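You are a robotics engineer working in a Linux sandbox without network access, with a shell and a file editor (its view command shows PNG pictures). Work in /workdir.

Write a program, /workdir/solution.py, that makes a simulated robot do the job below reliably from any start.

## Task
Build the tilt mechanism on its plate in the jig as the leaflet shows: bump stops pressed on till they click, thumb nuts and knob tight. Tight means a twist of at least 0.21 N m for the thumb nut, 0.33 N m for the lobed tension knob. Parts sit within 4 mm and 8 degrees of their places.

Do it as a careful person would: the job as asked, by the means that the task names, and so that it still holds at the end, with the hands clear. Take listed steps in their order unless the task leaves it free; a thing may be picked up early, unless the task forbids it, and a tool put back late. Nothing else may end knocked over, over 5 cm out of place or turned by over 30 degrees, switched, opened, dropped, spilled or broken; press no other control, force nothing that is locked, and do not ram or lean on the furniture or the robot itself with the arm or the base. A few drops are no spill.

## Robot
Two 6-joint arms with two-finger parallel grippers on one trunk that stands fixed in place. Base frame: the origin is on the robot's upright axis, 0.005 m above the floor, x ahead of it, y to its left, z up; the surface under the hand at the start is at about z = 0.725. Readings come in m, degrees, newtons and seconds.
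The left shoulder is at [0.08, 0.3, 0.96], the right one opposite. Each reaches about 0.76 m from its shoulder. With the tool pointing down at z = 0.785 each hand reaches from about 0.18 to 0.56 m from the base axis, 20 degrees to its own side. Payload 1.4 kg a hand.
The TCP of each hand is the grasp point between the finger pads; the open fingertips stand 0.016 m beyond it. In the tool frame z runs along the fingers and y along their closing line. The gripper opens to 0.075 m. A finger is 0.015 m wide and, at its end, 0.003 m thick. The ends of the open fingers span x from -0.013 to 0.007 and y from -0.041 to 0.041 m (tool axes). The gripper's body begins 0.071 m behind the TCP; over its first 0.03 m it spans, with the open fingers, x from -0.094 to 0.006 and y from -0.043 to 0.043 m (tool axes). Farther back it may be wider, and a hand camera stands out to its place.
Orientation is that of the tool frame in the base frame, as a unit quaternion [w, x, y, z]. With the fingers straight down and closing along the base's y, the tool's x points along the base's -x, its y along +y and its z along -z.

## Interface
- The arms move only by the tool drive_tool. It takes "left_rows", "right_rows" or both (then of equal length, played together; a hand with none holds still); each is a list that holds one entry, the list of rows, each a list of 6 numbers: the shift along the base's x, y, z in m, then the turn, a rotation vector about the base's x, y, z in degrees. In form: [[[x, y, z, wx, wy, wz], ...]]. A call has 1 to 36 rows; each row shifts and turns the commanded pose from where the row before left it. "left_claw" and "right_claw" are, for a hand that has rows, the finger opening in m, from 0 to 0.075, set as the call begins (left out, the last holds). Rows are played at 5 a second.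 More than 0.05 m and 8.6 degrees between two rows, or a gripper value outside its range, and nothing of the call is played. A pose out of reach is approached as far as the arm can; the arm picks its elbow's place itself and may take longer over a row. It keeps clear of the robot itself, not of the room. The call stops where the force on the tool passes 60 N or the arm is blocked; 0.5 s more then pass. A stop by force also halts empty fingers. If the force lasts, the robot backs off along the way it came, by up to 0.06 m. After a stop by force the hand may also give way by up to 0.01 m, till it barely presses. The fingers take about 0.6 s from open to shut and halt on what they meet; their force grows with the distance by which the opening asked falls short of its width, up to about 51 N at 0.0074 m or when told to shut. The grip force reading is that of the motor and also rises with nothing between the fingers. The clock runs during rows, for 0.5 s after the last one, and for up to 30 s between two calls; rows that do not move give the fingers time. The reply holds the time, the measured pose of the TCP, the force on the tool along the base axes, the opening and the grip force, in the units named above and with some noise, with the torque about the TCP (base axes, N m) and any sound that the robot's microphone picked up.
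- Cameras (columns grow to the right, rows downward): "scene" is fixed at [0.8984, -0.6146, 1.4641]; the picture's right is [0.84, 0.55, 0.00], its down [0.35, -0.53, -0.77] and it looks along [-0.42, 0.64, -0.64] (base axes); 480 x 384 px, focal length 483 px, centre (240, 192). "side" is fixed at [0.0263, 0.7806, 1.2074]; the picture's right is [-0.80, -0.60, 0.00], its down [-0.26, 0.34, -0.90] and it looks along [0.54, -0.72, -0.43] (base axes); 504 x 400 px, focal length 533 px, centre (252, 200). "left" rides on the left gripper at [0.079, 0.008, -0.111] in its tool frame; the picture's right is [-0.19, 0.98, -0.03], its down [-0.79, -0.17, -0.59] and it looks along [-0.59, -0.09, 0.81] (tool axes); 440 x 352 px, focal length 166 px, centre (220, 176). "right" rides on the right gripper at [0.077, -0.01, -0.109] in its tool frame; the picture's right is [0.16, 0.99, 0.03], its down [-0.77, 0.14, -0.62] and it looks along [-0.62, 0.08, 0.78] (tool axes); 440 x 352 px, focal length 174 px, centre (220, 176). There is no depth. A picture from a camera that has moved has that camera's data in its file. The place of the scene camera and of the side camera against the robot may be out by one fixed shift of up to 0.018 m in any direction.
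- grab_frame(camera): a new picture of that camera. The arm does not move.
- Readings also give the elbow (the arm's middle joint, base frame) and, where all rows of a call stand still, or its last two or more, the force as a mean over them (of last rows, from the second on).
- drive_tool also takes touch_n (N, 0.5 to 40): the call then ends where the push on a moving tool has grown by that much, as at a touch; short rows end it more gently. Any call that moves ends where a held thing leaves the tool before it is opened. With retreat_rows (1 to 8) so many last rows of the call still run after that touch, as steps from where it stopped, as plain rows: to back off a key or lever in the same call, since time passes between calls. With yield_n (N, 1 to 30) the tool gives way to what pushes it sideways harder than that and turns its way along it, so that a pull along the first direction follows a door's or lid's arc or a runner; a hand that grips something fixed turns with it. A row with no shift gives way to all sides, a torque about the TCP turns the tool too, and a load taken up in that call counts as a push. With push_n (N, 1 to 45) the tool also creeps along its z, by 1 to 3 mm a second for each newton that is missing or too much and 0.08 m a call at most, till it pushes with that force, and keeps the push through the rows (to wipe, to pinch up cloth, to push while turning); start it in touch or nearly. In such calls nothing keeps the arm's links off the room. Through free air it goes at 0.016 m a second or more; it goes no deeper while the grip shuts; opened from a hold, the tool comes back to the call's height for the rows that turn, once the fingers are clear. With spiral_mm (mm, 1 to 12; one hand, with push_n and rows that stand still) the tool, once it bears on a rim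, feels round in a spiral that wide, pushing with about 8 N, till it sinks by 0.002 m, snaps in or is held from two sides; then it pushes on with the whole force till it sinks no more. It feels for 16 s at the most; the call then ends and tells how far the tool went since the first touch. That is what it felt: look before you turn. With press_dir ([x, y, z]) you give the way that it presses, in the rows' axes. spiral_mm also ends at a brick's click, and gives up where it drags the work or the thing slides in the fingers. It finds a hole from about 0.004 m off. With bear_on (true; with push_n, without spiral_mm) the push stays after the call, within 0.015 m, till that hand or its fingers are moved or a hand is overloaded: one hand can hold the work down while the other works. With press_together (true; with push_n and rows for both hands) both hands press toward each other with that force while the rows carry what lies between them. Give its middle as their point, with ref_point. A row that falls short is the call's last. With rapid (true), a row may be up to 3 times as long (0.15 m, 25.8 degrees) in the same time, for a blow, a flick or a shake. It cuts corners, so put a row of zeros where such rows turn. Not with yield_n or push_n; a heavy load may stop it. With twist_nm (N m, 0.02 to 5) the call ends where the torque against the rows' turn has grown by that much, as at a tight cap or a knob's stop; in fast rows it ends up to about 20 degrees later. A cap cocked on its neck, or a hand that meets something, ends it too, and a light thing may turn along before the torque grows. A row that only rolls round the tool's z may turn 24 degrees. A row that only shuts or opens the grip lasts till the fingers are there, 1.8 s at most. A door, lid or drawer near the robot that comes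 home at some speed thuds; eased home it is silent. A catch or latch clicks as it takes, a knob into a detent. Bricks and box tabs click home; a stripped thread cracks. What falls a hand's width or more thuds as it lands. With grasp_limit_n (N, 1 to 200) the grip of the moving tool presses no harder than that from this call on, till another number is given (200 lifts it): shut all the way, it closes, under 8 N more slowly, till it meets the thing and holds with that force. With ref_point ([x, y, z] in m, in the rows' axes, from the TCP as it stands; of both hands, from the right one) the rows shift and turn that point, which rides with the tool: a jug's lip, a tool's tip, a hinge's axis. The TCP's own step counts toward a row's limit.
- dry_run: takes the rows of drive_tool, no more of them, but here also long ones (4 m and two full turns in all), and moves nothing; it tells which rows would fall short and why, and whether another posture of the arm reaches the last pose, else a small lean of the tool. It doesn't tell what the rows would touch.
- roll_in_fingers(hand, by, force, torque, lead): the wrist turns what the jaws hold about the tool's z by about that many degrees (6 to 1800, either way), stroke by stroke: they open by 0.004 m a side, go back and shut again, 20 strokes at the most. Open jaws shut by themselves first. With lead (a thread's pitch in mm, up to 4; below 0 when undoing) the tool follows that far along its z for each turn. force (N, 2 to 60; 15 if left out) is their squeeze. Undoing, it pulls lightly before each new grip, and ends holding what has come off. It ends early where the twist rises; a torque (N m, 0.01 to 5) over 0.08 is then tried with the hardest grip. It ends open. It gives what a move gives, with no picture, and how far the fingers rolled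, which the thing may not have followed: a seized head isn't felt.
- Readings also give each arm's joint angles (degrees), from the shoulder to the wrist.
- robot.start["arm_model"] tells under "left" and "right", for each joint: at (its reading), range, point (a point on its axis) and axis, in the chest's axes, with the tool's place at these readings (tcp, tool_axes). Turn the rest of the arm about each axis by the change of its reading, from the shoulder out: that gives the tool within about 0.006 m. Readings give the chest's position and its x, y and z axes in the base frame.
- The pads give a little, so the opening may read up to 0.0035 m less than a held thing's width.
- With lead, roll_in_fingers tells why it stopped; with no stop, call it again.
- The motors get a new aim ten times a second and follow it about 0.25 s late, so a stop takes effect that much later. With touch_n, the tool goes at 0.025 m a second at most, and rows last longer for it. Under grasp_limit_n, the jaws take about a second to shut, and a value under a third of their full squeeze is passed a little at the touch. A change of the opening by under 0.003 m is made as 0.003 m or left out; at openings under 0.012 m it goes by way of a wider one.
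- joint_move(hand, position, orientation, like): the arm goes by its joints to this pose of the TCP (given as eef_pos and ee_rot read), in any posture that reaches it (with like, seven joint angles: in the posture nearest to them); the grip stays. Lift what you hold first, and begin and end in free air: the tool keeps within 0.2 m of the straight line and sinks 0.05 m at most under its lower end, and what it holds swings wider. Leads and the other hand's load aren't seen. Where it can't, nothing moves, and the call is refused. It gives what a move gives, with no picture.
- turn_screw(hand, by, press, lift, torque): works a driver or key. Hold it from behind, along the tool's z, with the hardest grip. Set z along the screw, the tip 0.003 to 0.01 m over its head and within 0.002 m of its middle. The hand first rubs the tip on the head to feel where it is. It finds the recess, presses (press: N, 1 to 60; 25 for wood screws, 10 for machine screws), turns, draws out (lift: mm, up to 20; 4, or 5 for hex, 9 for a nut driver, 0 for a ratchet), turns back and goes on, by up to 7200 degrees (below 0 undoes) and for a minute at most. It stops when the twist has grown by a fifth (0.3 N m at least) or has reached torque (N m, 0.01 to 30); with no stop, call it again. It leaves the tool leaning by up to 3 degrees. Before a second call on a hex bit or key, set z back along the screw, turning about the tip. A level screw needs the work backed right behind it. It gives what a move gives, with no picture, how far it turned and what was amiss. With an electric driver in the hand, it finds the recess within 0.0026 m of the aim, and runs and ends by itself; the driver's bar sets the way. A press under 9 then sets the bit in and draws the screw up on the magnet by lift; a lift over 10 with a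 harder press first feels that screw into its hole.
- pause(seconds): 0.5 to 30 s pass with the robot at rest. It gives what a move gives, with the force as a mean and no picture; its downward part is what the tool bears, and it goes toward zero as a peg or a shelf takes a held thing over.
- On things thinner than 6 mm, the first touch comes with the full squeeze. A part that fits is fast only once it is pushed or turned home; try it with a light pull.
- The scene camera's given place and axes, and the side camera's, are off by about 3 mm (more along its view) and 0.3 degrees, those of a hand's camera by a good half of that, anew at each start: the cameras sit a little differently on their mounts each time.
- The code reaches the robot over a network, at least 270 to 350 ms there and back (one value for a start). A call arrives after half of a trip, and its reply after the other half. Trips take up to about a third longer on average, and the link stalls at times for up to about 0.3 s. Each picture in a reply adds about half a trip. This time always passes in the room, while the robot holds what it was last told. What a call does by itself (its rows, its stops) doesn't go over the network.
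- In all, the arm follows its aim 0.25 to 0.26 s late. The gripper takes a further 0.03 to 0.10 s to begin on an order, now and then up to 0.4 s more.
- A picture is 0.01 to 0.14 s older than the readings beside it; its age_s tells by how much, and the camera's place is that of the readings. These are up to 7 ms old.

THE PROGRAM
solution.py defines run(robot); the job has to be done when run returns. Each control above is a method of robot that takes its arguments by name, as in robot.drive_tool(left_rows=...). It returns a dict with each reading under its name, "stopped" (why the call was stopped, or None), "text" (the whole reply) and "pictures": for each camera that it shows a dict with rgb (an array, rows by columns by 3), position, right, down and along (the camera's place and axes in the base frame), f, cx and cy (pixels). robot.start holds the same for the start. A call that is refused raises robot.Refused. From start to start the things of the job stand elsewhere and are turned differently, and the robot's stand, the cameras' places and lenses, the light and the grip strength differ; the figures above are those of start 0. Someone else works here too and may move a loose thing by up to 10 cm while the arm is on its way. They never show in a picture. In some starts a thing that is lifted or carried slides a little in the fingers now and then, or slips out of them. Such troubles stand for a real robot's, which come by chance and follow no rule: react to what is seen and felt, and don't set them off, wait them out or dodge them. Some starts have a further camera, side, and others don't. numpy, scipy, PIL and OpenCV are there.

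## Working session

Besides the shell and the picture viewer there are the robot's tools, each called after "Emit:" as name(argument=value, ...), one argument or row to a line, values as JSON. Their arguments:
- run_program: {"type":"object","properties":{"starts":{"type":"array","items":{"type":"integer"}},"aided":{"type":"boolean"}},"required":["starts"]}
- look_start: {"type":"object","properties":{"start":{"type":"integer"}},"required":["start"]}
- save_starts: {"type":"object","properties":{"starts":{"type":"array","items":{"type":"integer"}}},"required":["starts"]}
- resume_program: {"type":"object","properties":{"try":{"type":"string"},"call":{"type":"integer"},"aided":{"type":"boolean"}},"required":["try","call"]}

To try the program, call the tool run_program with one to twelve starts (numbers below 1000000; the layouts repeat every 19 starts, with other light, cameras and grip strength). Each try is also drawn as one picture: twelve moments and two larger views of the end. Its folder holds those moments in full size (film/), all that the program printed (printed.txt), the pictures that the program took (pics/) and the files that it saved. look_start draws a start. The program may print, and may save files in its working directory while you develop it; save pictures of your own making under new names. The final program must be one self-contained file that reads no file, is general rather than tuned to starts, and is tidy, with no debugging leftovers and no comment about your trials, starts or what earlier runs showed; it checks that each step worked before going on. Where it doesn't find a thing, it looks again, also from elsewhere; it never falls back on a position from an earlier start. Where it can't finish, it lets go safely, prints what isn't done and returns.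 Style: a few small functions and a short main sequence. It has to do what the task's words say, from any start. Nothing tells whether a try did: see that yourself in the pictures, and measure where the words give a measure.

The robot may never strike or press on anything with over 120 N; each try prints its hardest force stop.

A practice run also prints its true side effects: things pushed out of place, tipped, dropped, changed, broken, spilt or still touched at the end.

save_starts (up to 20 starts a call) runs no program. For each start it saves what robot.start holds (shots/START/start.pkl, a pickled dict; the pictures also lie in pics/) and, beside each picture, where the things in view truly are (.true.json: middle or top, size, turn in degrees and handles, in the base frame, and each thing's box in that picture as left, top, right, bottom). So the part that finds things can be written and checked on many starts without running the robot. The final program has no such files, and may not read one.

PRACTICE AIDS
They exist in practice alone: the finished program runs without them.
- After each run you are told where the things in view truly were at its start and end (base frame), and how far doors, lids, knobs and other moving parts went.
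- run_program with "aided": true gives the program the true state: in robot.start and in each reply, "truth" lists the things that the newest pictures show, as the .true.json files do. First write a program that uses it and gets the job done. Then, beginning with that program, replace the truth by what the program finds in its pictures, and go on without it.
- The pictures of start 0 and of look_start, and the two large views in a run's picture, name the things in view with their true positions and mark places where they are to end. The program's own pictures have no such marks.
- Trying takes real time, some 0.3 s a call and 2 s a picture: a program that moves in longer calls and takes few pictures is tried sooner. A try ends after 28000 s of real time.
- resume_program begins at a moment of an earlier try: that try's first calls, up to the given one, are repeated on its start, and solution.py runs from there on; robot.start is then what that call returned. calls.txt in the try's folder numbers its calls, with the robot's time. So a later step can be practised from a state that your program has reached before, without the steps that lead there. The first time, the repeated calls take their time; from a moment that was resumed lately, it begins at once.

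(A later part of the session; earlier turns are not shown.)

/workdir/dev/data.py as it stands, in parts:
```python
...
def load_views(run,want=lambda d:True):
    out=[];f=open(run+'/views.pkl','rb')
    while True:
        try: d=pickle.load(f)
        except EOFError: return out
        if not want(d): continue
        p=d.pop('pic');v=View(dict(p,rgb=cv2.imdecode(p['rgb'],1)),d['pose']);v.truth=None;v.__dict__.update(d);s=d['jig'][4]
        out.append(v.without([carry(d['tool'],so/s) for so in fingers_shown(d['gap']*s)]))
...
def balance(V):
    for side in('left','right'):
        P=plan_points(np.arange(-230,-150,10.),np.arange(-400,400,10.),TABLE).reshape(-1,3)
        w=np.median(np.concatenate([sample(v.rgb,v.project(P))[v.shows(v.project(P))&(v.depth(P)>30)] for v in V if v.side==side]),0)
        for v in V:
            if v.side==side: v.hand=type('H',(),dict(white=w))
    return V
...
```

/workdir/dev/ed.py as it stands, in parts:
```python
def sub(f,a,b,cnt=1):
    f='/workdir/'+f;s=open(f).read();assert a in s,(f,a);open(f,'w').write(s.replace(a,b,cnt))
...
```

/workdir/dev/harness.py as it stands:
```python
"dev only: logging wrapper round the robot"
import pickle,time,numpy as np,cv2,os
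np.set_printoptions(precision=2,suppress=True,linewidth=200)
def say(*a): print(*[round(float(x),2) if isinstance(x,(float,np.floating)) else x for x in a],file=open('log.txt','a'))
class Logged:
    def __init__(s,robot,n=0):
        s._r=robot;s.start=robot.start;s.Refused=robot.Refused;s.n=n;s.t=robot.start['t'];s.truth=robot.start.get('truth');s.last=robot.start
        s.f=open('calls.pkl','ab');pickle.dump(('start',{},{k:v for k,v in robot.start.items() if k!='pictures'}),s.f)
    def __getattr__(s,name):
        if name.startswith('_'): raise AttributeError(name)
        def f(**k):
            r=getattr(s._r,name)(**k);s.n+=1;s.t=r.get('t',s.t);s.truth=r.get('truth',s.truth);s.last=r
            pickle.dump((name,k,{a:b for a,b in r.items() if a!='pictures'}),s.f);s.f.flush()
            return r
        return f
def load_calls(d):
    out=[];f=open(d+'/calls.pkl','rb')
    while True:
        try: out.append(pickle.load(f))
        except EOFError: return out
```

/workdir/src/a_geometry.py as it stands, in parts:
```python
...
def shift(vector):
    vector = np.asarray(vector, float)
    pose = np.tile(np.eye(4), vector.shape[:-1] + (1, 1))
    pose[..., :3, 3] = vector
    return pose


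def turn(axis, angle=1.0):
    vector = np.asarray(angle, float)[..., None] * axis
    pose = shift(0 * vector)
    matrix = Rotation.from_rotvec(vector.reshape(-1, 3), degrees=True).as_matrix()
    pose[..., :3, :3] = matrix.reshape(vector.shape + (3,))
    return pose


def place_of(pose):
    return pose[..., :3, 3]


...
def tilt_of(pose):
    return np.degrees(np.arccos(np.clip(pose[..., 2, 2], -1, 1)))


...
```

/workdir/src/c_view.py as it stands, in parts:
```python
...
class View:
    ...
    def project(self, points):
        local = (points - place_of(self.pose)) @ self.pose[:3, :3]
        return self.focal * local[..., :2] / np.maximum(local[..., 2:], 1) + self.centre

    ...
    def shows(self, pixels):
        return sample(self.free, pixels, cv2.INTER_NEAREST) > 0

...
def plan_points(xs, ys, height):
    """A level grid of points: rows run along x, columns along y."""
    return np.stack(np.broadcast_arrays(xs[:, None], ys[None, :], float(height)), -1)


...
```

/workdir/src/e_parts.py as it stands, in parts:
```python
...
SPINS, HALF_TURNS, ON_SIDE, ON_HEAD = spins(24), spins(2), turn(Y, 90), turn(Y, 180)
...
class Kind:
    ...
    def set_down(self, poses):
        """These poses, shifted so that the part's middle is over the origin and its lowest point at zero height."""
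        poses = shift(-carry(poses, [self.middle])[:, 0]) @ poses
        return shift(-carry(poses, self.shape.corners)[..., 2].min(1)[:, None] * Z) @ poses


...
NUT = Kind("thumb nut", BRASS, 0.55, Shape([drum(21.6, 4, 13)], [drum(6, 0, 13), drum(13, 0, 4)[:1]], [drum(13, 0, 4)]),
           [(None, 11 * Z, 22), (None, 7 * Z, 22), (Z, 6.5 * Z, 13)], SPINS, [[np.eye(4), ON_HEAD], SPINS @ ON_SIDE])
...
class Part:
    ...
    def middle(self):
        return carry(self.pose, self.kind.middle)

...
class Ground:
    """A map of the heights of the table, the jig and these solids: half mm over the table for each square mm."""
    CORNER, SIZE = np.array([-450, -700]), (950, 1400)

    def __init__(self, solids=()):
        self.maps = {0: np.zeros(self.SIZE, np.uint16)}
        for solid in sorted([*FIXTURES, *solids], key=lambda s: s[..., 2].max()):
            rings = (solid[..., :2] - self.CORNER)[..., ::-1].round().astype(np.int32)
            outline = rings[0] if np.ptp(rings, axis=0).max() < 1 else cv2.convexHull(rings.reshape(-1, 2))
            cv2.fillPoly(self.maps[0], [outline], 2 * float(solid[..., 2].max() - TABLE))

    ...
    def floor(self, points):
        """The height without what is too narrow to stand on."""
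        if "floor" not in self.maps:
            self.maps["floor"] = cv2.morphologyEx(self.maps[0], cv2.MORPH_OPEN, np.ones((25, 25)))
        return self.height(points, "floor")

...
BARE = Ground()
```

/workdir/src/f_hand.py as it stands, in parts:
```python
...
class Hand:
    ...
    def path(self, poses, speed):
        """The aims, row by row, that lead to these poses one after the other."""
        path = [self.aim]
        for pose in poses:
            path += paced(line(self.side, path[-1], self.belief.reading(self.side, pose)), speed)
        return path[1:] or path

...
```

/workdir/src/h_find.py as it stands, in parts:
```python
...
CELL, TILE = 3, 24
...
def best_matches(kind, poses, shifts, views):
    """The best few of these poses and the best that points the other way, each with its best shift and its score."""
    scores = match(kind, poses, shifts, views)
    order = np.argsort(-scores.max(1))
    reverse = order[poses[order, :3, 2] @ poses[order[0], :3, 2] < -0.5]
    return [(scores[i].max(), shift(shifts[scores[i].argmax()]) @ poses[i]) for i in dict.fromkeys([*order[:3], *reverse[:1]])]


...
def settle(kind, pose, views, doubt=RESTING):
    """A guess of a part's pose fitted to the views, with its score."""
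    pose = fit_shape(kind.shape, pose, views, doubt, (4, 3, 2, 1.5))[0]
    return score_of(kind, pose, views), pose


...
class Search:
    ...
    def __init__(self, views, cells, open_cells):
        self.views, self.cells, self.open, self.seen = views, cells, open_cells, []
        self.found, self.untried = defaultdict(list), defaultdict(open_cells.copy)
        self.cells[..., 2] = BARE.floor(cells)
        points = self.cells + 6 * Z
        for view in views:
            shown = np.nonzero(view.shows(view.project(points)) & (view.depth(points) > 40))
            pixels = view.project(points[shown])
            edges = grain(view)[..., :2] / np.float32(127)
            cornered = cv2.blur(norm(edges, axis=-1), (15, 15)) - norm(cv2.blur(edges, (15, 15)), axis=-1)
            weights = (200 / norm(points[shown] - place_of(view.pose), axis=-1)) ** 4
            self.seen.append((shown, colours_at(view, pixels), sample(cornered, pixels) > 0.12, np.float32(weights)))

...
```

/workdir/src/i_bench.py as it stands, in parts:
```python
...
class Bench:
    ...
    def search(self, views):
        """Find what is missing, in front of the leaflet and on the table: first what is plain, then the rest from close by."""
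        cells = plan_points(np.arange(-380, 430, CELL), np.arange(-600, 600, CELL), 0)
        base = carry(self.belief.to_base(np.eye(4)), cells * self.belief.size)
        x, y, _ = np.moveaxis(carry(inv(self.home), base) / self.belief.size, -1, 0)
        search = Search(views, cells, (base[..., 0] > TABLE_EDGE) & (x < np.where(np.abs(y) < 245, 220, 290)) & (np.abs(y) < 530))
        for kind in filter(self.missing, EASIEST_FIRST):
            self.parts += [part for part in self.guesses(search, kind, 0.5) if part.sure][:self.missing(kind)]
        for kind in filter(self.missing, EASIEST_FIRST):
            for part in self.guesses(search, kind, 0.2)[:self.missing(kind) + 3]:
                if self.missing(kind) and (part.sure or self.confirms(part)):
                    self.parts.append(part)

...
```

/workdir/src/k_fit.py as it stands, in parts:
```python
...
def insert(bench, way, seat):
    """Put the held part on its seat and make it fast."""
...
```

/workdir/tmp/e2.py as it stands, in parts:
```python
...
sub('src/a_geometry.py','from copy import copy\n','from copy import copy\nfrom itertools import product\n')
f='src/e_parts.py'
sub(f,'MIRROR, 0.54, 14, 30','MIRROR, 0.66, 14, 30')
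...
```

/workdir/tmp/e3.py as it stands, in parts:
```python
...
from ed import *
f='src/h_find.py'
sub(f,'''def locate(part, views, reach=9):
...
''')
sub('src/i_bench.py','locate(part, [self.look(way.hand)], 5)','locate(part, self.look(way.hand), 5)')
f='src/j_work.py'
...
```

```bash
cd /workdir && cat src/j_work.py src/k_fit.py src/l_job.py; cat solution.py
```

```text
from i_bench import *
# ---------------------------------------------------------------- taking and putting down

STUD_HANDLE = Kind("long stud", MIRROR, 0, Shape([drum(8, 0, 99)]), [(None, 62 * Z, 8)], SPINS, [SPINS[:1]])


def feel_hold(bench, hand, lifted=True):
    """Look how the part sits in the fingers; it can slide between the pads, once lifted most of all downward."""
    if hand.gap < 3:
        raise Failed(f"the {hand.part.kind.name} has slipped out")
    view, tool, kind = bench.look(hand).without([LONG_STUD_SOLID]), hand.pose, hand.part.kind
    start, down = tool @ hand.hold, np.r_[-tool[2, :3], 0, 0, 0]
    slides = np.array([x * tool[:3, 0] - z * Z for x in (0, -2, 2, -4, 4) for z in (0, -2, 2, 3.5, 5, 6.5, 8)])
    scores = edge_scores(kind.shape, start[None], slides, [view])[0]
    if scores.max() > scores[0] + 0.15:
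        start = shift(slides[scores.argmax()]) @ start
    steps = np.r_[np.diag([0.4, 0.2, 0.3, 0.5, 1.5, 0.5]), [1.5 * down if lifted else np.r_[np.cross(down[:3], Y), 0, 0, 0]]]
    pad = tool @ shift(PAD)
    spread = step_between(start, np.array([pad @ nudge(step) @ inv(pad) @ start for step in steps]))
    hand.hold = inv(tool) @ fit_shape(kind.shape, start, [view], spread.T @ spread)[0]


def find_under(bench, hand, part):
    """Look for a part under the hand, where it is thought to lie; returns the view."""
    before, view = copy(part), bench.look(hand)
    part.score, part.pose = locate(part, view)
    if part.score < min(part.kind.sure_score / 2, 0.3):
        bench.lose(part, before)
        raise Failed(f"the {part.kind.name} is not where it was")
    if norm(part.middle - before.middle) > 6 or norm(turn_of(part.pose @ inv(before.pose))) > 9:
        raise Failed(f"the {part.kind.name} lies otherwise than thought")
    return view


def take(bench, way, part):
    """Find a part under the hand, take it the planned way and lift it a little."""
    hand, kind, before = way.hand, part.kind, copy(part)
    gap = opening(hand, bench.ground(part), way.grasp, way.width)
    bench.travel(hand, raised(way.grasp, HOVER), gap)
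    view = find_under(bench, hand, part)
    grasp = shift((part.middle - before.middle) * [1, 1, 0]) @ way.grasp
    hand.move(raised(grasp, 25), raised(grasp, 6))
    part.pose = kind.nearest_twin(settle(kind, part.pose, [view, bench.look(hand)])[1], before.pose)
    hand.home_in(shift((part.middle - before.middle) * [1, 1, 0]) @ way.grasp, 1.2)
    hand.go(rest=4, gap=0)
    if not (-9.5 if kind is STOP else -5.5) < hand.gap - way.width < 2.5:
        hand.go(rest=2, gap=gap)
        raise Failed(f"the {kind.name} is not between the fingers")
    hand.part, hand.hold = part, centred(inv(hand.pose) @ part.pose, way.hold, kind)
    feel_hold(bench, hand, lifted=False)
    hand.droop_doubt = 2
    hand.move(raised(hand.pose, 25), speed=50)


def centred(hold, planned, kind):
    """The hold once the pads have drawn the part to their middle and squared it up."""
    pad = carry(inv(planned), PAD)
    line = hold[:3, :3] @ planned[1, :3]
    if kind.round and abs(planned[1, 2]) < 0.5:
        line = unit(Y - hold[1, 2] * hold[:3, 2])
    square = turn(np.degrees(np.cross(line * np.sign(line[1]), Y)))
    at = carry(hold, pad)
    return shift(at * [1, 0, 1]) @ square @ shift(-at) @ hold


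def let_go(hand, width):
    """Ease off, open the fingers and rise from the part."""
    if hand.part:
        hand.part.pose, hand.part = hand.pose @ hand.hold, None
    tool = hand.pose
    hand.go(raised(tool, -1), speed=40)
    hand.go(rest=2, gap=width + 8)
    hand.droop_doubt = 2
    hand.land(raised(tool, 25), speed=40)
    hand.go(raised(tool, HOVER), gap=width + 24)


def set_aside(bench, way):
    """Put the held part down on its spot."""
    hand, part = way.hand, way.hand.part
    bench.travel(hand, raised(way.goal @ inv(hand.hold), 15))
    feel_hold(bench, hand)
    tool = way.goal @ inv(hand.hold)
    hand.home_in(raised(tool, 4), 2)
    hand.go(raised(tool, -2.5), speed=15)
    let_go(hand, way.width)
    rests = np.array([part.kind.nearest_twin(rest, part.pose) for rest in part.rests])
    part.pose = rests[likeness_of(rests, part.pose).argmax()]
    part.score, part.pose = locate(part, bench.look(hand))


def put_back(bench, way):
    """Free the hand of a part that could not be fitted; one that has slipped out is to be looked for."""
    hand = way.hand
    if hand.gap > 3 and bench.cross(hand, raised(way.grasp, 15), exact=True):
        hand.go(raised(way.grasp, -1), speed=15)
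    else:
        bench.lose(hand.part)
    let_go(hand, way.width)


def drag_jig(bench, way, target, turning):
    """Lead the hand that holds the jig on, in short stages, till the jig is at this pose in the base frame."""
    hand, belief = way.hand, bench.belief
    for _ in range(9):
        step, before = step_between(np.eye(4), belief.to_jig(target)), hand.pose
        if norm(step[:3]) < 5:
            break
        lead = place_of(belief.tool(hand.side, hand.aim) - before) + step[:3] * min(50 / norm(step[:3]), 1)
        hand.go(stepped(way.grasp, np.r_[lead[:2], 0, 0, 0, step[5].clip(-turning, turning)]), speed=30, rest=2)
        belief.mean[[0, 1, 3]] += step_between(belief.to_base(before), belief.to_base(hand.pose))[[0, 1, 5]]
        belief.doubt_jig(5)
        bench.look(hand)
    hand.go(way.grasp, speed=60)


def slide_jig(bench, places):
    """Take the jig by its cover or long stud and slide it to each x, y and heading; only the cover can turn it."""
    belief = bench.belief
    targets = np.array([shift([x, y, belief.mean[2]]) @ turn(Z, heading) for x, y, heading in places])
    covers = [part for part in bench.parts if part.kind is COVER and part.fitted]
    ways = all_picks(bench.hands, bench.ground(*covers), covers[0] if covers else Part(STUD_HANDLE, shift([*LONG_STUD, 0])))
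    way = cheapest(way._replace(cost=way.cost + strain(way.hand, belief.to_jig(targets) @ way.grasp).clip(0, 99).sum()) for way in ways)
    if not way.hand:
        raise Failed("the jig can't be reached")
    bench.travel(way.hand, raised(way.grasp, 50), way.width + 24)
    bench.look(way.hand)
    way.hand.home_in(way.grasp, 1.5)
    way.hand.go(rest=3, gap=0)
    for target in targets:
        drag_jig(bench, way, target, 8 * len(covers))
    let_go(way.hand, way.width + 16)
    belief.doubt_jig(3)
    bench.look(way.hand)
    bench.stale, bench.failures = True, []
from j_work import *
# ---------------------------------------------------------------- fitting

PECKS = plan_points(np.arange(-4, 4.1, 0.5), np.arange(-4, 4.1, 0.5), 0).reshape(-1, 3)
# The mean of so many readings of the twist has to pass the torque by so much, as the joints' friction shows in them.
TWIST_MARGINS = {1: 0.25, 3: 0.12, 8: 0.06}


def offset_from(hand, goal):
    return place_of(hand.pose @ hand.hold - goal)


def is_down(hand, goal, height):
    """Whether the part is still held, in line with its goal and less than this height over it."""
    offset = offset_from(hand, goal)
    return hand.gap > 3 and norm(offset[:2]) < 4.5 and offset[2] < height


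def pecks(bench, hand, seat, goal):
    """Press the held part on the rim of its seat again and again, each time where the way in is most likely to be."""
    odds = 1 / (2 + np.sum(PECKS ** 2, 1)) ** 2
    bench.travel(hand, raised(goal @ inv(hand.hold), seat.rim + 12))
    for attempt in range(12):
        if attempt % 3 == 0 or hand.gap < 3:
            feel_hold(bench, hand)
        tool = shift(PECKS[odds.argmax()]) @ goal @ inv(hand.hold)
        hand.home_in(raised(tool, seat.rim + 4))
        hand.land(raised(tool, seat.rim - 1.5))
        odds *= 1 - 0.8 * np.exp(-np.sum((PECKS - offset_from(hand, goal))[:, :2] ** 2, 1) / 1.2)
        hand.press(min(seat.force, 6), radius=(0, 3, 5)[attempt % 3])
        yield tool
        hand.go(raised(tool, seat.rim + 9), speed=50)
        bench.belief.doubt_jig(0.25)
    raise Failed(f"the {hand.part.kind.name} does not go on")


def lower(hand, goal, tool, height):
    """Bring the held part down in stages to this height over its goal, rubbing it off any shoulder that it catches on."""
    for _ in range(6):
        stage = max(offset_from(hand, goal)[2] - 20, height)
        hand.land(raised(tool, stage), speed=30)
        if offset_from(hand, goal)[2] > stage + 6.5:
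            hand.go(raised(tool, offset_from(hand, goal)[2] - 1), speed=50)
            hand.press(LIGHT, radius=4)
        elif stage == height:
            return


def push_down(hand, seat, goal, tool):
    """Lower a part that is over its rim and press it home; tells whether it got there."""
    lower(hand, goal, tool, -1.5)
    hand.press(seat.force)
    return is_down(hand, goal, min(seat.rim / 2.5, 5))


def swing_cover(bench, hand, seat):
    """Swing the cover round the long stud till its other holes find their studs."""
    lower(hand, seat.pose, seat.pose @ inv(hand.hold), 20)
    feel_hold(bench, hand)
    for angle in (0, 0.6, -0.6, 0, 1.2, -1.2, 1.8, -1.8):
        tool = shift([*LONG_STUD, 0]) @ turn(Z, angle) @ inv(shift([*LONG_STUD, 0])) @ seat.pose @ inv(hand.hold)
        hand.land(raised(tool, 18), speed=30)
        hand.land(raised(tool, 10))
        hand.press(seat.force)
        if is_down(hand, seat.pose, 9) and push_down(hand, seat, seat.pose, tool):
            return True
    return False


def slide_on(bench, hand, seat, goal):
    """Get the held part over the rim of its seat and down to its goal."""
    for tool in pecks(bench, hand, seat, goal):
        if seat.force > 6 and not is_down(hand, goal, seat.rim - 2.5):
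            hand.press(seat.force)
        if is_down(hand, goal, seat.rim - 2.5):
            if swing_cover(bench, hand, seat) if seat.kind is COVER else push_down(hand, seat, goal, tool):
                return


def press_till_click(hand, forces):
    for force in forces:
        if "snap" not in hand.heard:
            hand.press(force, shake=force < 25)
    return "snap" in hand.heard


def click_home(bench, hand, seat):
    """Press a bump stop that stands on its peg with the shut fingertips till it clicks."""
    top = hand.pose @ shift(carry(inv(hand.pose) @ seat.pose, seat.kind.size * Z) - 16.5 * Z)
    for _ in range(3):
        hand.move(raised(top, 25), gap=0)
        bench.look(hand)
        hand.home_in(raised(top, 4))
        hand.go(raised(top, -3), speed=10)
        clicked = press_till_click(hand, (35, 45, 53))
        hand.go(raised(top, HOVER), speed=60)
        if clicked:
            return
    raise Failed("the bump stop does not click")


def arc_path(hand, tools):
    return paced(np.array([hand.aim] + [hand.belief.reading(hand.side, tool) for tool in tools]), 60)


def start_thread(bench, hand, seat, tools):
    """Set the held nut or knob on its stud and turn it till it holds against a light pull."""
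    goal = seat.pose @ turn(Z, heading_of((tools[0] @ hand.hold)[:3, 0]))
    for tool in pecks(bench, hand, seat, goal):
        arc = tools @ inv(tools[0]) @ raised(tool, offset_from(hand, goal)[2] - 1)
        path = arc_path(hand, arc)
        hand.follow(path, hand.bearing(path, 3))
        hand.land(arc[-1])
        low = offset_from(hand, goal)[2]
        hand.land(raised(arc[-1], 11), speed=25)
        if is_down(hand, goal, low + 4):
            hand.go(raised(arc[-1], 1.5), speed=30)
            hand.part.pose, hand.part = hand.pose @ hand.hold, None
            return
        hand.follow(arc_path(hand, raised(arc[::-1], 11)))


def feels_tight(hand, tools, torque):
    """Turn on in small steps; tells whether the twist stays clearly over this torque."""
    twists = []
    for tool in tools:
        hand.go(tool)
        twists.append(hand.read("ft_torque")[2])
        if any(sum(twists[-count:]) > count * (torque + margin) for count, margin in TWIST_MARGINS.items()):
            return True
    return False


def tighten(bench, hand, seat, tools):
    """Turn a nut or knob down its thread, stroke by stroke; once it resists, try with a new grip whether it is tight."""
    torque, resists = TORQUES[seat.kind], False
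    for _ in range(1200 // len(tools)):
        way_back = tools[likeness_of(tools, hand.pose).argmax()::-1]
        hand.glide([hand.aim] * 3 + arc_path(hand, way_back), gap=seat.kind.size[0] + 11)
        bench.look(hand)
        if norm(place_of(hand.pose - tools[0])) > 2:
            hand.home_in(tools[0], 2)
        hand.go(rest=3, gap=0)
        if hand.gap < seat.kind.size[0] / 2:
            break
        if resists and feels_tight(hand, tools[1:9], torque):
            return
        through = hand.follow(arc_path(hand, tools[8 * resists:]), twist_nm=torque + 0.04)
        resists = not through or hand.read("ft_torque")[2] > torque
    let_go(hand, seat.kind.size[0])
    raise Failed(f"the {seat.kind.name} does not get tight")


def insert(bench, way, seat):
    """Put the held part on its seat and make it fast."""
    hand, part = way.hand, way.hand.part
    hand.heard = ""
    if part.kind in TORQUES:
        tools = stroke(hand, bench.ground(part), seat)
        start_thread(bench, hand, seat, tools)
        tighten(bench, hand, seat, tools)
    else:
        slide_on(bench, hand, seat, way.goal)
    fast = part.kind is not STOP or press_till_click(hand, (15, 22))
    let_go(hand, way.width)
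    if not fast:
        click_home(bench, hand, seat)
    part.fitted, part.pose = True, way.goal
    bench.look(hand)
from k_fit import *
# ---------------------------------------------------------------- the job

WORK_PLACE = np.array([398., 0, 0])


def move_part(bench, part, seat=None):
    """Make one move with a part, toward its seat or just to where it can stand; tells whether there was one to try."""
    part.failures = [grasp for grasp in bench.failures if norm(place_of(grasp) - part.middle) < 40]
    way, last = plan(bench.hands, bench.ground(part), part, seat)
    if not way.hand:
        return False
    part.moves += 1
    try:
        take(bench, way, part)
        if last and seat:
            insert(bench, way, seat)
        else:
            set_aside(bench, way)
    except Failed:
        bench.failures.append(way.grasp)
        if way.hand.part:
            put_back(bench, way)
        elif part in bench.parts and len(part.failures) % 3 == 2:
            bench.lose(part, part)
    return True


def in_lane(part):
    """Whether a part lies on the table between the jig and the robot."""
    return part.middle[0] < -120 and abs(part.middle[1]) < 500


def clear_lane(bench):
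    """Lift onto the jig what lies in its way, then stand up what would roll when it is pulled."""
    for _ in range(40):
        while bench.stale or bench.surveys < 2 and bench.missing(*EASIEST_FIRST):
            bench.survey()
        parts = [part for part in bench.loose() if part.moves < 6 and (in_lane(part) or part.kind.round and part.lying)]
        if not any(move_part(bench, part) for part in sorted(parts, key=lambda part: part.lying)):
            return


def draw_jig_near(bench):
    """Pull the jig to where the hands can work upright on it, and ease it off what it may have pushed along."""
    clear_lane(bench)
    pushing = bench.missing(*EASIEST_FIRST) > 0 or any(map(in_lane, bench.parts))
    slide_jig(bench, [WORK_PLACE - 26 * X] * pushing + [WORK_PLACE])


def neighbours(bench, part, distance):
    """The other loose parts that come this close to a part, as seen from above, and are worth another move."""
    def outline(part):
        return carry(part.pose, part.kind.shape.points)[:, :2]
    return [other for other in bench.loose()
            if other is not part and other.moves < 6 and norm(outline(other)[:, None] - outline(part), axis=-1).min() < distance]


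def make_room(bench, part):
    """Move a neighbour of a part that can't be taken; failing that, nudge the part with the jig and look anew."""
    if not any(move_part(bench, other) for other in neighbours(bench, part, 45)):
        bench.ghosts.append(part)
        slide_jig(bench, [WORK_PLACE + 28 * unit(part.middle * [3, 1, 0]), WORK_PLACE])


def fit(bench, seat):
    """Get a part onto its seat, in as many moves as it takes."""
    last_survey = bench.surveys + 5
    for _ in range(16):
        if bench.stale and bench.surveys < last_survey:
            bench.survey()
        parts = sorted((part for part in bench.loose() if part.kind is seat.kind), key=lambda part: norm(part.middle - place_of(seat.pose)))
        in_way = [part for part in neighbours(bench, Part(seat.kind, seat.pose), 8) if part not in parts]
        if not parts:
            bench.stale = True
        elif not any(move_part(bench, part) for part in in_way) and not any(move_part(bench, part, seat) for part in parts):
            make_room(bench, parts[0])
        if any(part.fitted for part in parts):
            return
    raise Failed(f"a {seat.kind.name} could not be fitted")


def assemble(bench):
    draw_jig_near(bench)
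    for seat in SEATS:
        fit(bench, seat)


def return_jig(bench):
    """Push the jig back to where it lay, stopping a little short of the leaflet."""
    slide_jig(bench, [(bench.home[0, 3] - 18, bench.home[1, 3], turn_of(bench.home)[2])])


def clear_hands(bench):
    for hand in bench.hands:
        bench.park(hand)


def run(robot):
    bench = Bench(robot)
    for step in (assemble, return_jig, clear_hands):
        try:
            step(bench)
        except (Failed, robot.Refused) as reason:
            print(f"Not done: {reason}.")
    for seat in SEATS[sum(part.fitted for part in bench.parts):]:
        print(f"Not fitted: a {seat.kind.name}.")
import sys;sys.path.insert(0,'/workdir/dev')
from exp import *
def run(robot):
    B=begin(robot);limit(8000)
    try:
        try:
            B.survey();checkpoint(B,'survey')
            draw_jig_near(B)
            B.survey();checkpoint(B,'pulled')
            for seat in SEATS: fit(B,seat)
        except Failed: say(traceback.format_exc())
        return_jig(B);clear_hands(B)
    except BaseException: say(traceback.format_exc())
```

```bash
cd /workdir && cat dev/exp.py; cat dev/ed.py; cat dev/sm; cat dev/lg; sed -n 1,80p dev/dry.py
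```

```text
"dev only: tracing, checkpoints"
import os;os.environ['OMP_NUM_THREADS']=os.environ['OPENBLAS_NUM_THREADS']='1'
import sys,glob,time,copyreg,functools,traceback,resource;sys.path[:0]=['/workdir/src','/workdir/dev']
import importlib
MODS=[importlib.import_module(os.path.basename(f)[:-3]) for f in sorted(glob.glob('/workdir/src/*.py'))]
globals().update({k:v for k,v in vars(MODS[-1]).items() if not k.startswith('__')})
from harness import *
cv2.setNumThreads(1)
BYNAME={k.name:k for k in vars(MODS[-1]).values() if isinstance(k,Kind)}
def kind_named(n): return BYNAME[n]
copyreg.pickle(Kind,lambda k:(kind_named,(k.name,)))
G=dict(robot=None,bench=None,depth=0,stack=[])
def short(x):
    if isinstance(x,Part): return '%s%s t%.0f h%.0f s%.2f'%(x.kind.name.split()[-1],x.middle.round(1),tilt_of(x.pose),heading_of(x.pose[:3,2 if 20<tilt_of(x.pose)<160 else 0]),x.score)
    if isinstance(x,Way): return 'Way(none)' if not x.hand else 'Way(%s c%.1f w%.0f at%s lean%.0f hd%.0f%s)'%(x.hand.side,x.cost,x.width,place_of(x.grasp).round(),lean_of(x.grasp)*-np.sign(x.grasp[2,0]+1e-9),heading_of(x.grasp[:3,1])-90,'' if x.goal is None else ' ->%s t%.0f'%(place_of(x.goal).round(),tilt_of(x.goal)))
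    if isinstance(x,Seat): return 'Seat(%s %s)'%(x.kind.name,place_of(x.pose))
    if isinstance(x,Kind): return x.name
    if isinstance(x,Hand): return x.side
    if isinstance(x,np.ndarray): return '%s t%.1f'%(place_of(x).round(1),tilt_of(x)) if x.shape==(4,4) else str(x.round(2)) if x.size<8 else ''
    if isinstance(x,(float,np.floating)): return '%.2f'%x
    if isinstance(x,(tuple,list)): return '('+' '.join(map(short,x))+')' if len(x)<5 else ''
    return '' if isinstance(x,(Bench,View,Ground,Search)) else str(x)
def log(*a): say('%4d %5.0f '%(G['robot'].n,G['robot'].t)+' '*G['depth']+' '.join(map(short,a)))
def wrap(f,name,entry=True):
    @functools.wraps(f)
    def g(*a,**k):
        if entry: log('>',name,*a)
        G['depth']+=1;G['stack'].append(name)
        try: r=f(*a,**k)
        except Failed as e: log('! FAILED',name,e);raise
        finally: G['depth']-=1;G['stack'].pop()
        if r is not None and not isinstance(r,View): log('<',name,r)
        return r
    return g
def patch(name,g):
    for m in MODS:
        if name in vars(m): setattr(m,name,g)
    globals()[name]=g
for n,f in list(vars(MODS[-1]).items()):
    if callable(f) and getattr(f,'__module__','')[:2] in('j_','k_','l_') and not isinstance(f,type) and type(f).__name__=='function' and n not in('centred','in_lane','offset_from','run','pecks','is_down','arc_path','neighbours','feel_hold','find_under','press_till_click'): patch(n,wrap(f,n))
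for n in('plan','locate','feel_hold','find_under'): patch(n,wrap(globals()[n],n,False))
Bench.confirms=wrap(Bench.confirms,'confirms')
_feel=feel_hold
def feel_hold(B,h,*a,**k):
    b=h.hold;_feel(B,h,*a,**k);log('hold moved',step_between(b,h.hold).round(1))
patch('feel_hold',feel_hold)
_fit=fit
def fit(B,seat):
    _fit(B,seat);s,p=settle(seat.kind,seat.pose,[G['view']],LEANING);log('FITTED',seat,'seen',s,step_between(seat.pose,p).round(1))
    checkpoint(B,'s%d'%[x is seat for x in SEATS].index(True))
patch('fit',fit)
_look=Hand.look
def look(h,*a,**k):
    v=G['view']=_look(h,*a,**k);B=G['bench']
    pickle.dump(dict(n=h.robot.n,side=h.side,pose=v.pose,tool=h.pose,gap=h.gap,agree=v.agree,jig=h.belief.mean[:5].copy(),tag='/'.join(G['stack']),miss=v.miss,t=h.robot.t,
                     truth=h.robot.last.get('truth'),pic=dict(f=v.focal,cx=v.centre[0]+.5,cy=v.centre[1]+.5,rgb=cv2.imencode('.png',v.pixels)[1]),part=h.part and h.part.kind.name,hold=h.hold,parts=[(p.kind.name,p.pose,p.fitted) for p in B.parts] if B else []),open('views.pkl','ab'))
    if 'survey' not in G['stack']: log('look',v.agree,v.miss)
    return v
Hand.look=look
_follow=Hand.follow
def follow(h,path,lead=0,gap=None,**k):
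    goal=h.belief.tool(h.side,path[-1]);who=sys._getframe(1)
    name=who.f_code.co_name+('%g/%g'%(who.f_locals['force'],who.f_locals['radius']) if who.f_code.co_name=='press' else '')
    try: return _follow(h,path,lead,gap,**k)
    finally:
        if 'survey' not in G['stack'] or h.reply['stopped']:
            log(h.side[0],name,'%dr'%len(path),place_of(h.pose).round(1),'err',step_between(goal,h.pose).round(1),'F',h.read('force').round(),'gap %.1f'%h.gap,
                *(['Tz %.2f'%h.read('ft_torque')[2]] if {'tighten','start_thread'}&set(G['stack']) else []),
                *(['part',h.pose@h.hold] if h.part else []),k or '',(h.reply['stopped'] or '')[:150],*[l for l in h.reply['text'].split('\n') if not l.startswith(('left','right','stops so','t:','chest','truth','stopped'))])
Hand.follow=follow
_survey=wrap(Bench.survey,'survey')
def survey(B,*a):
    _survey(B,*a);log('jig',B.belief.mean[:5])
    for p in B.parts:
        if not p.fitted: log('  found',p)
Bench.survey=survey
def which(): return int(os.getcwd().split('start')[-1])
def checkpoint(B,tag,**more):
    r=G['robot']
    for h in B.hands: h.robot=None;h.outlines={}
    pickle.dump((B,r.n,more),open('ck_%s.pkl'%tag,'wb'))
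    for h in B.hands: h.robot=r
    log('== checkpoint',tag,'cpu %.0f rss %d'%(time.process_time(),resource.getrusage(resource.RUSAGE_SELF).ru_maxrss/1000))
def begin(robot,ck=None):
    n=0
    if ck: B,n,more=pickle.load(open('/workdir/runs/'+ck+'.pkl','rb'))
    G['robot']=r=Logged(robot,n)
    if ck:
        for h in B.hands: h.robot=r
    else: B=Bench(r)
    G['bench']=B
    return B
class TimeUp(BaseException): pass
def limit(seconds):
    t0=os.path.getmtime('calls.pkl');f=Hand.follow
    def stop(*a,**k):
        if os.path.getmtime('calls.pkl')-t0>seconds: raise TimeUp()
        return take_(*a,**k)
    take_=Hand.take;Hand.take=stop
def sub(f,a,b,cnt=1):
    f='/workdir/'+f;s=open(f).read();assert a in s,(f,a);open(f,'w').write(s.replace(a,b,cnt))
def between(f,a,b,new):
    f='/workdir/'+f;s=open(f).read();i=s.index(a);j=s.index(b,i) if b else len(s);open(f,'w').write(s[:i]+new+s[j:])
#!/usr/bin/env python3
"summary of runs: sm 013 [starts]"
import sys,glob,re
for d in sorted(glob.glob(f'/workdir/runs/{sys.argv[1]}_*'),key=lambda d:int(re.findall(r'start(\d+)',d)[0])):
    if sys.argv[2:] and re.findall(r'start(\d+)',d)[0] not in sys.argv[2:]: continue
    o=[];last=None;L=open(d+'/log.txt').read().strip().split('\n')
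    for l in L:
        w=l.split()
        if 'checkpoint' in l and w[0].isdigit(): o.append(f'{w[4]}@{w[0]}');cpu=' '.join(w[5:])
        elif 'FAILED' in l and (w[0],w[5:])!=last: o.append(f'[{w[0]} '+' '.join(w[6:])+']');last=w[0],w[5:]
        elif '> survey' in l: o.append('S')
        elif '> set_aside' in l: o.append('a')
        elif 'Way(none)' in l and o[-1:]!=['NONE']: o.append('NONE')
        elif 'left the tool' in l: o.append(f'SLIP@{w[0]}')
        elif 'thud' in l or 'crack' in l: o.append(f'{w[-1].upper()}@{w[0]}')
    print(d.split('/')[-1],' '.join(o),'|',cpu,'|',L[-1][:100],'\n')
#!/bin/bash
# lg run from to : compact log
awk -v a=$2 -v b=$3 '$1>=a && $1<=b' /workdir/runs/$1/log.txt | grep -v -E "> feel_hold|in_lane|checkp${4:+|$4}" | sed -E 's/ +/ /g; s/\[ /[/g; s/-0\. /0 /g; s/([0-9])\. /\1 /g; s/\.\]/]/g; s/ \]/]/g' | cut -c1-${W:-190}
"a kinematic stand-in for the robot to catch crashes and refused rows before a real run"
import sys,pickle,os;sys.path[:0]=['/workdir/src','/workdir/dev','/workdir']
from i_bench import *
class Dry:
    class Refused(Exception): pass
    def __init__(s,i):
        s.start=pickle.load(open(f'/workdir/shots/{i}/start.pkl','rb'));s.T={};s.M={};s.g={};s.t=0
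        for h in('left','right'):
            w,x,y,z=s.start[h+'_ee_rot'];T=shift(1e3*np.array(s.start[h+'_eef_pos']));T[:3,:3]=Rotation.from_quat([x,y,z,w]).as_matrix();s.T[h]=T;s.M[h]=inv(T)@camera_pose(s.start['pictures'][h]);s.g[h]=.075
    def reply(s):
        r=dict(s.start,t=s.t,stopped=None,text='')
        for h,T in s.T.items(): r[h+'_eef_pos']=place_of(T)/1e3;r[h+'_ee_rot']=np.roll(Rotation.from_matrix(T[:3,:3]).as_quat(),1);r[h+'_gripper_width']=s.g[h]
        return r
    def drive_tool(s,**k):
        for h in s.T:
            for r in k.get(h+'_rows',[[]])[0]:
                r=np.array(r);assert norm(r[:3])<=.05 and norm(r[3:])<=8.6,r
                s.T[h]=stepped(s.T[h],r*[1e3,1e3,1e3,1,1,1]);s.t+=.2;q=joint_angles(h,s.T[h])
                if np.minimum(q-JOINT_LOW,JOINT_HIGH-q).min()<-2: print('limit',h,q.round(),place_of(s.T[h]).round())
            s.g[h]=k.get(h+'_claw',s.g[h]) or getattr(s,'w',0)
        s.t+=.85;return s.reply()
    def dry_run(s,**k): return dict(text="")
    def pause(s,seconds): s.t+=seconds;return s.reply()
    def grab_frame(s,camera):
        p=dict(s.start['pictures'][camera]);s.t+=.5
        if camera in s.T:
            C=s.T[camera]@s.M[camera];p.update(position=place_of(C)/1e3,right=C[:3,0],down=C[:3,1],along=C[:3,2],rgb=p['rgb']*0+128)
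        return {'pictures':{camera:p}}
if __name__=='__main__':
    d=f'/workdir/tmp/dry_start{sys.argv[1]}';i=int(sys.argv[1])%19;os.system(f'rm -rf {d};mkdir -p {d}');os.chdir(d)
    import solution,exp
    D=[pickle.load(open(f'/workdir/tmp/parts_{t}.pkl','rb'))[i] for t in('survey','survey2')]
    def search(B,views):
        j,L=D[int(B.belief.mean[0]<450)]
        if B.belief.mean[0]>450: B.belief.mean[:5]=j
        for n,p in L:
            k=exp.BYNAME[n]
            if sum(q.kind is k for q in B.parts)<sum(s.kind is k for s in SEATS): B.parts.append(Part(k,p))
    Bench.search=search;loc=exp.locate;tk=exp.take;R=Dry(i)
    exp.patch('locate',lambda p,v,*a:(loc(p,v,*a),(.6,p.pose))[1]);st=exp.settle;exp.patch('settle',lambda k,p,v,*a:(st(k,p,v,*a),(.6,p))[1])
    def take(B,way,part):
        R.w=way.width*B.belief.size/1e3;return tk(B,way,part)
    exp.patch('take',take);solution.take=take
    exp.patch('is_down',lambda *a:True);ft=exp.feels_tight;cnt=[0];dt=R.drive_tool
    def drive(**k):
        r=dt(**k);cnt[0]+='twist_nm' in k
        if cnt[0]%4==3: r['left_ft_torque']=r['right_ft_torque']=[0,0,.46]
        if 'click_home' in exp.G['stack']: r['heard']='snap'
        return r
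    R.drive_tool=drive
    solution.run(R)
```

```bash
cd /workdir && cat dev/fe.py dev/data.py; cat tmp/pl2.py; cat tmp/pv.py; ls runs | tail -45; df -h /workdir | tail -1
```

```text
"finder evaluation on saved surveys: fe.py RUNGLOB"
import sys;sys.path.insert(0,'/workdir/dev')
from data import *
import h_find,i_bench,time
from multiprocessing import Pool
def surveys(run):
    V=load_views(run,lambda d:d['tag'].endswith('survey'));S=[]
    for v in V:
        if not S or v.n-S[-1][-1].n>6 or len(S[-1])>=2*len(i_bench.STATIONS): S.append([])
        S[-1].append(v)
    balance(S[0])
    for v in V: v.hand=[w for w in S[0] if w.side==v.side][0].hand
    return S
def bench_for(V,first):
    B=object.__new__(i_bench.Bench);B.belief=Belief();B.parts=[];B.ghosts=[];B.belief.mean[:5]=first[-1].jig;B.home=B.belief.to_base(np.eye(4));B.belief.mean[:5]=V[-1].jig
    for n,p,f in getattr(V[-1],'parts',[]):
        if f: q=Part(BYNAME[n],p);q.fitted=True;B.parts.append(q)
    return B
def one(run):
    S=surveys(run);out=[]
    for V in S[:int(os.environ.get('N',2))]:
        B=bench_for(V,S[0]);T=true_parts(V) if V[0].truth else None;weak=[]
        def confirms(p): weak.append(p);return False
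        B.confirms=confirms;t=time.process_time();B.search(V);o=[]
        for k in KINDS:
            got=[p for p in B.parts if p.kind is k and not p.fitted];tr=[x for x in T or [] if x['name']==k.name]
            ok=lambda p:'' if not T else '+' if any(norm(p.middle-x['mid'])<(14 if k in(LEVER,COVER) else 9) for x in tr) else '-' if len(tr)==COUNT[k] else '?'
            w=['%d%s%st%d'%(100*p.score,ok(p),str(p.middle[:2].round().astype(int).tolist()).replace(' ',''),tilt_of(p.pose)) for p in weak if p.kind is k]
            if B.missing(k) or '-' in map(ok,got) or os.environ.get('ALL'): o.append(k.name.split()[-1]+':'+','.join('%d%s'%(100*p.score,ok(p).strip('+')) for p in got)+('|%d:'%B.missing(k)+' '.join(w))*(B.missing(k)>0))
            o+=['MISS %s%s t%d'%(k.name,x['mid'].round(),x['tilt']) for x in tr if not any(norm(p.middle-x['mid'])<(14 if k in(LEVER,COVER) else 9) for p in B.parts+weak if p.kind is k)]
        out.append('%s@%d %ds '%(run[5:],V[-1].n,time.process_time()-t)+'; '.join(o))
        pickle.dump([[(p.kind.name,p.pose,p.score) for p in L] for L in(B.parts,weak)],open(run+'/fe_%d.pkl'%V[-1].n,'wb'))
    return out
if __name__=='__main__':
    for out in Pool(2).imap(one,sorted(r for g in sys.argv[1:] for r in glob.glob('runs/'+g))): print('\n'.join(out))
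import os;os.environ['OMP_NUM_THREADS']=os.environ['OPENBLAS_NUM_THREADS']='1'
import sys,glob,pickle;sys.path[:0]=['/workdir/src','/workdir/dev','/workdir']
from h_find import *
from harness import load_calls
from mont import mont
import util
np.set_printoptions(precision=2,suppress=True,linewidth=200)
KINDS=EASIEST_FIRST;BYNAME={k.name:k for k in KINDS};COUNT={k:sum(s.kind is k for s in SEATS) for k in KINDS}
def load_views(run,want=lambda d:True):
    out=[];f=open(run+'/views.pkl','rb')
    while True:
        try: d=pickle.load(f)
        except EOFError: return out
        if not want(d): continue
        p=d.pop('pic');v=View(dict(p,rgb=cv2.imdecode(p['rgb'],1)),d['pose']);v.truth=None;v.__dict__.update(d);s=d['jig'][4]
        out.append(v.without([carry(d['tool'],so/s) for so in fingers_shown(d['gap']*s)]))
def things(views):
    "distinct true things seen in these views, latest first"
    out=[]
    for v in views[::-1]:
        for t in v.truth or []:
            if not any(t['name']==o['name'] and norm(np.subtract(t['centre'],o['centre']))<.012 for o in out): out.append(t)
    return out
LEVER_MID=np.array([29,353.3,19.5])
def true_frame(T,s):
    N={t['name']:t for t in T};lv=N['height lever rod'];c=1e3*np.array(lv['centre']);yaw=(lv['yaw']+90+90)%180-90
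    if 'thrust disc' in N:
        y=heading_of(c-1e3*np.array(N['thrust disc']['centre']))-heading_of(LEVER_MID-[92,-235,0])
        if abs(y-yaw)<1.2: yaw=y
    return shift(c)@turn(Z,yaw)@shift(-LEVER_MID*s)
def true_parts(views):
    T=things(views);s=views[-1].jig[4];J=true_frame(T,s)
    return [dict(t,mid=carry(inv(J),1e3*np.array(t['centre']))/s,yawj=t['yaw']-turn_of(J)[2]) for t in T]
def crop(v,p,half=30,K=4,flip=True,marks=()):
    c=v.project(np.asarray(p,float));M=np.float32([[K,0,(half-c[0])*K],[0,K,(half-c[1])*K]])
    im=cv2.warpAffine(np.uint8(v.rgb[...,::-1]),M,(2*half*K,)*2,flags=cv2.INTER_CUBIC)
    for pts,col in marks:
        for q in (v.project(pts)-c+half)*K: cv2.circle(im,tuple((q*8).round().astype(int)),4,col,-1,cv2.LINE_AA,3)
    return im[::-1,::-1].copy() if flip else im
def label(im,t): cv2.putText(im,str(t),(2,11),0,.4,(0,0,0),3);cv2.putText(im,str(t),(2,11),0,.4,(0,255,255));return im
def balance(V):
    for side in('left','right'):
        P=plan_points(np.arange(-230,-150,10.),np.arange(-400,400,10.),TABLE).reshape(-1,3)
        w=np.median(np.concatenate([sample(v.rgb,v.project(P))[v.shows(v.project(P))&(v.depth(P)>30)] for v in V if v.side==side]),0)
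        for v in V:
            if v.side==side: v.hand=type('H',(),dict(white=w))
    return V
STARTS=[0,3,4,5,7,8,9,10,13,14,16,18]
"random placements: pl2.py seed count"
import sys;sys.path[:0]=['/workdir/dev','/workdir/src']
import exp
from exp import *
from dry import Dry
exp.log=lambda *a:None
def chain(B,part,seat):
    out=[];t=time.time()
    for _ in range(6):
        way,last=plan(B.hands,B.ground(part),part,seat)
        if not way.hand: out.append('NONE');break
        T=way.goal@inv(way.hold)
        out.append('%s c%.1f w%.0f l%.0f>%.0f t%.0f'%(way.hand.side[0],way.cost,way.width,lean_of(way.grasp)*-np.sign(way.grasp[2,0]+1e-9),lean_of(T)*-np.sign(T[2,0]+1e-9),tilt_of(way.goal)))
        part.pose=way.goal;part.moves+=1
        if last and seat: break
        r=part.rests;r=np.array([part.kind.nearest_twin(x,part.pose) for x in r]);part.pose=r[likeness_of(r,part.pose).argmax()]
    else: out.append('LOOP')
    return out,time.time()-t
def setup(i):
    D=pickle.load(open(f'/workdir/tmp/parts_survey.pkl','rb'));i=list(D)[i%len(D)]
    B=Bench(Dry(i));j,L=D[i];B.belief.mean[:5]=j;B.belief.mean[:2]=398,0
    B.parts=[p for p in (Part(BYNAME[n],p) for n,p in L) if BARE.floor(p.middle)>=0];return B
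def case(s):
    rng=np.random.default_rng(s);B=setup(s);kind=[STOP,BUSH,BUSH,SMALL_SPRING,SLEEVE,NUT,TENSION_SPRING,KNOB,DISC][s%9]
    k=[i for i,x in enumerate(SEATS) if x.kind is kind];k=k[rng.integers(len(k))];seat=SEATS[k]
    for x in SEATS[:k]:
        B.parts=[p for p in B.parts if p.kind is not x.kind or p.fitted];q=Part(x.kind,x.pose);q.fitted=True;B.parts.append(q)
    G=B.ground();ups=np.unique(kind.rests[:,2,:3].round(2),axis=0);up=ups[rng.integers(len(ups))];rest=kind.rests[np.argmax(kind.rests[:,2,:3]@up)]
    if kind is DISC: rest=kind.rests[0]
    while True:
        far=rng.random()<.4
        p=np.array([rng.uniform(280,375) if far else rng.uniform(-170,200),rng.uniform(-400,400),0]);p[2]=BARE.floor(p)
        pose=shift(p)@turn(Z,rng.uniform(0,360))@rest;r=min(norm((p-h.shoulder)[:2]) for h in B.hands)*B.belief.size
        if G.headroom(pose,kind.shape.corners,2)>-.5 and G.height(p,8)<=p[2] and r<705: break
    part=Part(kind,pose);B.parts.append(part);return B,part,seat,r,up
if __name__=='__main__':
    for s in (range(int(sys.argv[1]),int(sys.argv[2]),2) if sys.argv[1]!='l' else map(int,sys.argv[2:])):
        B,part,seat,r,up=case(s);t=short(part);o,dt=chain(B,part,seat)
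        if len(o)>3 or o[-1] in('NONE','LOOP') or float(o[-1].split()[1][1:])>9 or dt>40 or sys.argv[1]=='l': print(s,t,up,'r%.0f'%r,o,'%.0fs'%dt,flush=True)
import sys;sys.path[:0]=['dev','src']
from data import *
from collections import defaultdict
S=defaultdict(list)
for r in sorted(glob.glob('runs/01[56]_*')):
    for v in load_views(r,lambda d:d['tag'].endswith('feel_hold')):
        kind=BYNAME[v.part];view=v.without([LONG_STUD_SOLID]);tool=v.tool;start=tool@v.hold;pad=tool@shift(PAD)
        slides = np.array([x * tool[:3, 0] - z * Z for x in (0, -2, 2, -4, 4) for z in (0, -2, 2, 3.5, 5, 6.5, 8)])
        A=np.r_[0,-45:46:1.5]
        sc=edge_scores(kind.shape,pad@turn(Y,A)@inv(pad)@start,slides,[view])
        i,j=np.unravel_index(sc.argmax(),sc.shape)
        S[kind.name].append((r[5:8]+r[14:],v.n,sc[0,0],sc[0].max(),sc.max(),A[i],j))
for k,L in S.items():
    print(k,len(L),'median score0 %.2f'%np.median([l[2] for l in L]),'5%% %.2f'%np.percentile([l[2] for l in L],5))
    print('   ',' | '.join('%s@%d %.2f %.2f %.2f %g/%d'%l for l in L if l[4]>l[2]+.15 and abs(l[5])>4))
010_start9
011_start0
011_start1
011_start10
011_start18
011_start4
011_start5
011_start7
012_start0
012_start1
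012_start2
012_start3
012_start4
012_start5
013_start0
013_start10
013_start18
013_start21
013_start25
013_start27
013_start3
013_start30
013_start4
013_start7
014_start7
015_start1
015_start12
015_start13
015_start2
015_start33
015_start34
015_start35
015_start36
015_start5
015_start9
016_start19
016_start22
016_start23
016_start25
016_start26
016_start27
016_start29
016_start30
016_start32
016_start37
/dev/vda        252G  5.2G   76G   7% /
```

```bash
cd /workdir && cp -r src old/src_016b && python3 - <<'E'
import sys;sys.path.insert(0,'dev')
from ed import *
sub('src/e_parts.py','CORNER, SIZE = np.array([-450, -700]), (950, 1400)','CORNER, SIZE = np.array([-450, -720]), (1050, 1440)')
sub('src/i_bench.py','np.arange(-380, 430, CELL), np.arange(-600, 600, CELL)','np.arange(-380, 570, CELL), np.arange(-690, 690, CELL)')
sub('src/h_find.py','shown = np.nonzero(view.shows(view.project(points))','shown = np.nonzero(open_cells & view.shows(view.project(points))')
E
cat > tmp/nt.py <<'E'
import sys;sys.path[:0]=['dev','src']
from data import *
from multiprocessing import Pool
def one(r):
    V=load_views(r,lambda d:d['tag'].endswith('find_under') or d['n']<60);balance(V);o=[]
    for v in V:
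        if not v.tag.endswith('find_under'): continue
        P=[Part(NUT,p) for n,p,f in v.parts if n==NUT.name and not f]
        A=[Part(BYNAME[n],p) for n,p,f in v.parts if not f]
        if not A: continue
        p=min(A,key=lambda p:norm((p.middle-place_of(v.tool))[:2]))
        if p.kind is not NUT: continue
        steps=np.linspace(-9,9,10);sh=plan_points(steps,steps,0).reshape(-1,3);row=[]
        for R in ([np.eye(4)],[ON_HEAD],SPINS@ON_SIDE,SPINS@turn(Y,43)):
            poses=shift([*p.middle[:2],BARE.floor(p.middle)])@NUT.set_down(np.array(R))
            s,q=max((settle(NUT,q,[v]) for _,q in best_matches(NUT,poses,sh,[v])),key=lambda g:g[0])
            row.append('%2d/%d'%(100*s,tilt_of(q)))
        o.append('%s@%d t%d: '%(r[5:],v.n,tilt_of(p.pose))+' '.join(row))
    return o
if __name__=='__main__':
    for o in Pool(2).imap(one,sorted(glob.glob('runs/01[56]_*'))): print('\n'.join(o))
E
timeout 560 python3 tmp/nt.py | grep . | paste - - | column -t -s$'\t'
```

```text
bash: column: command not found
```

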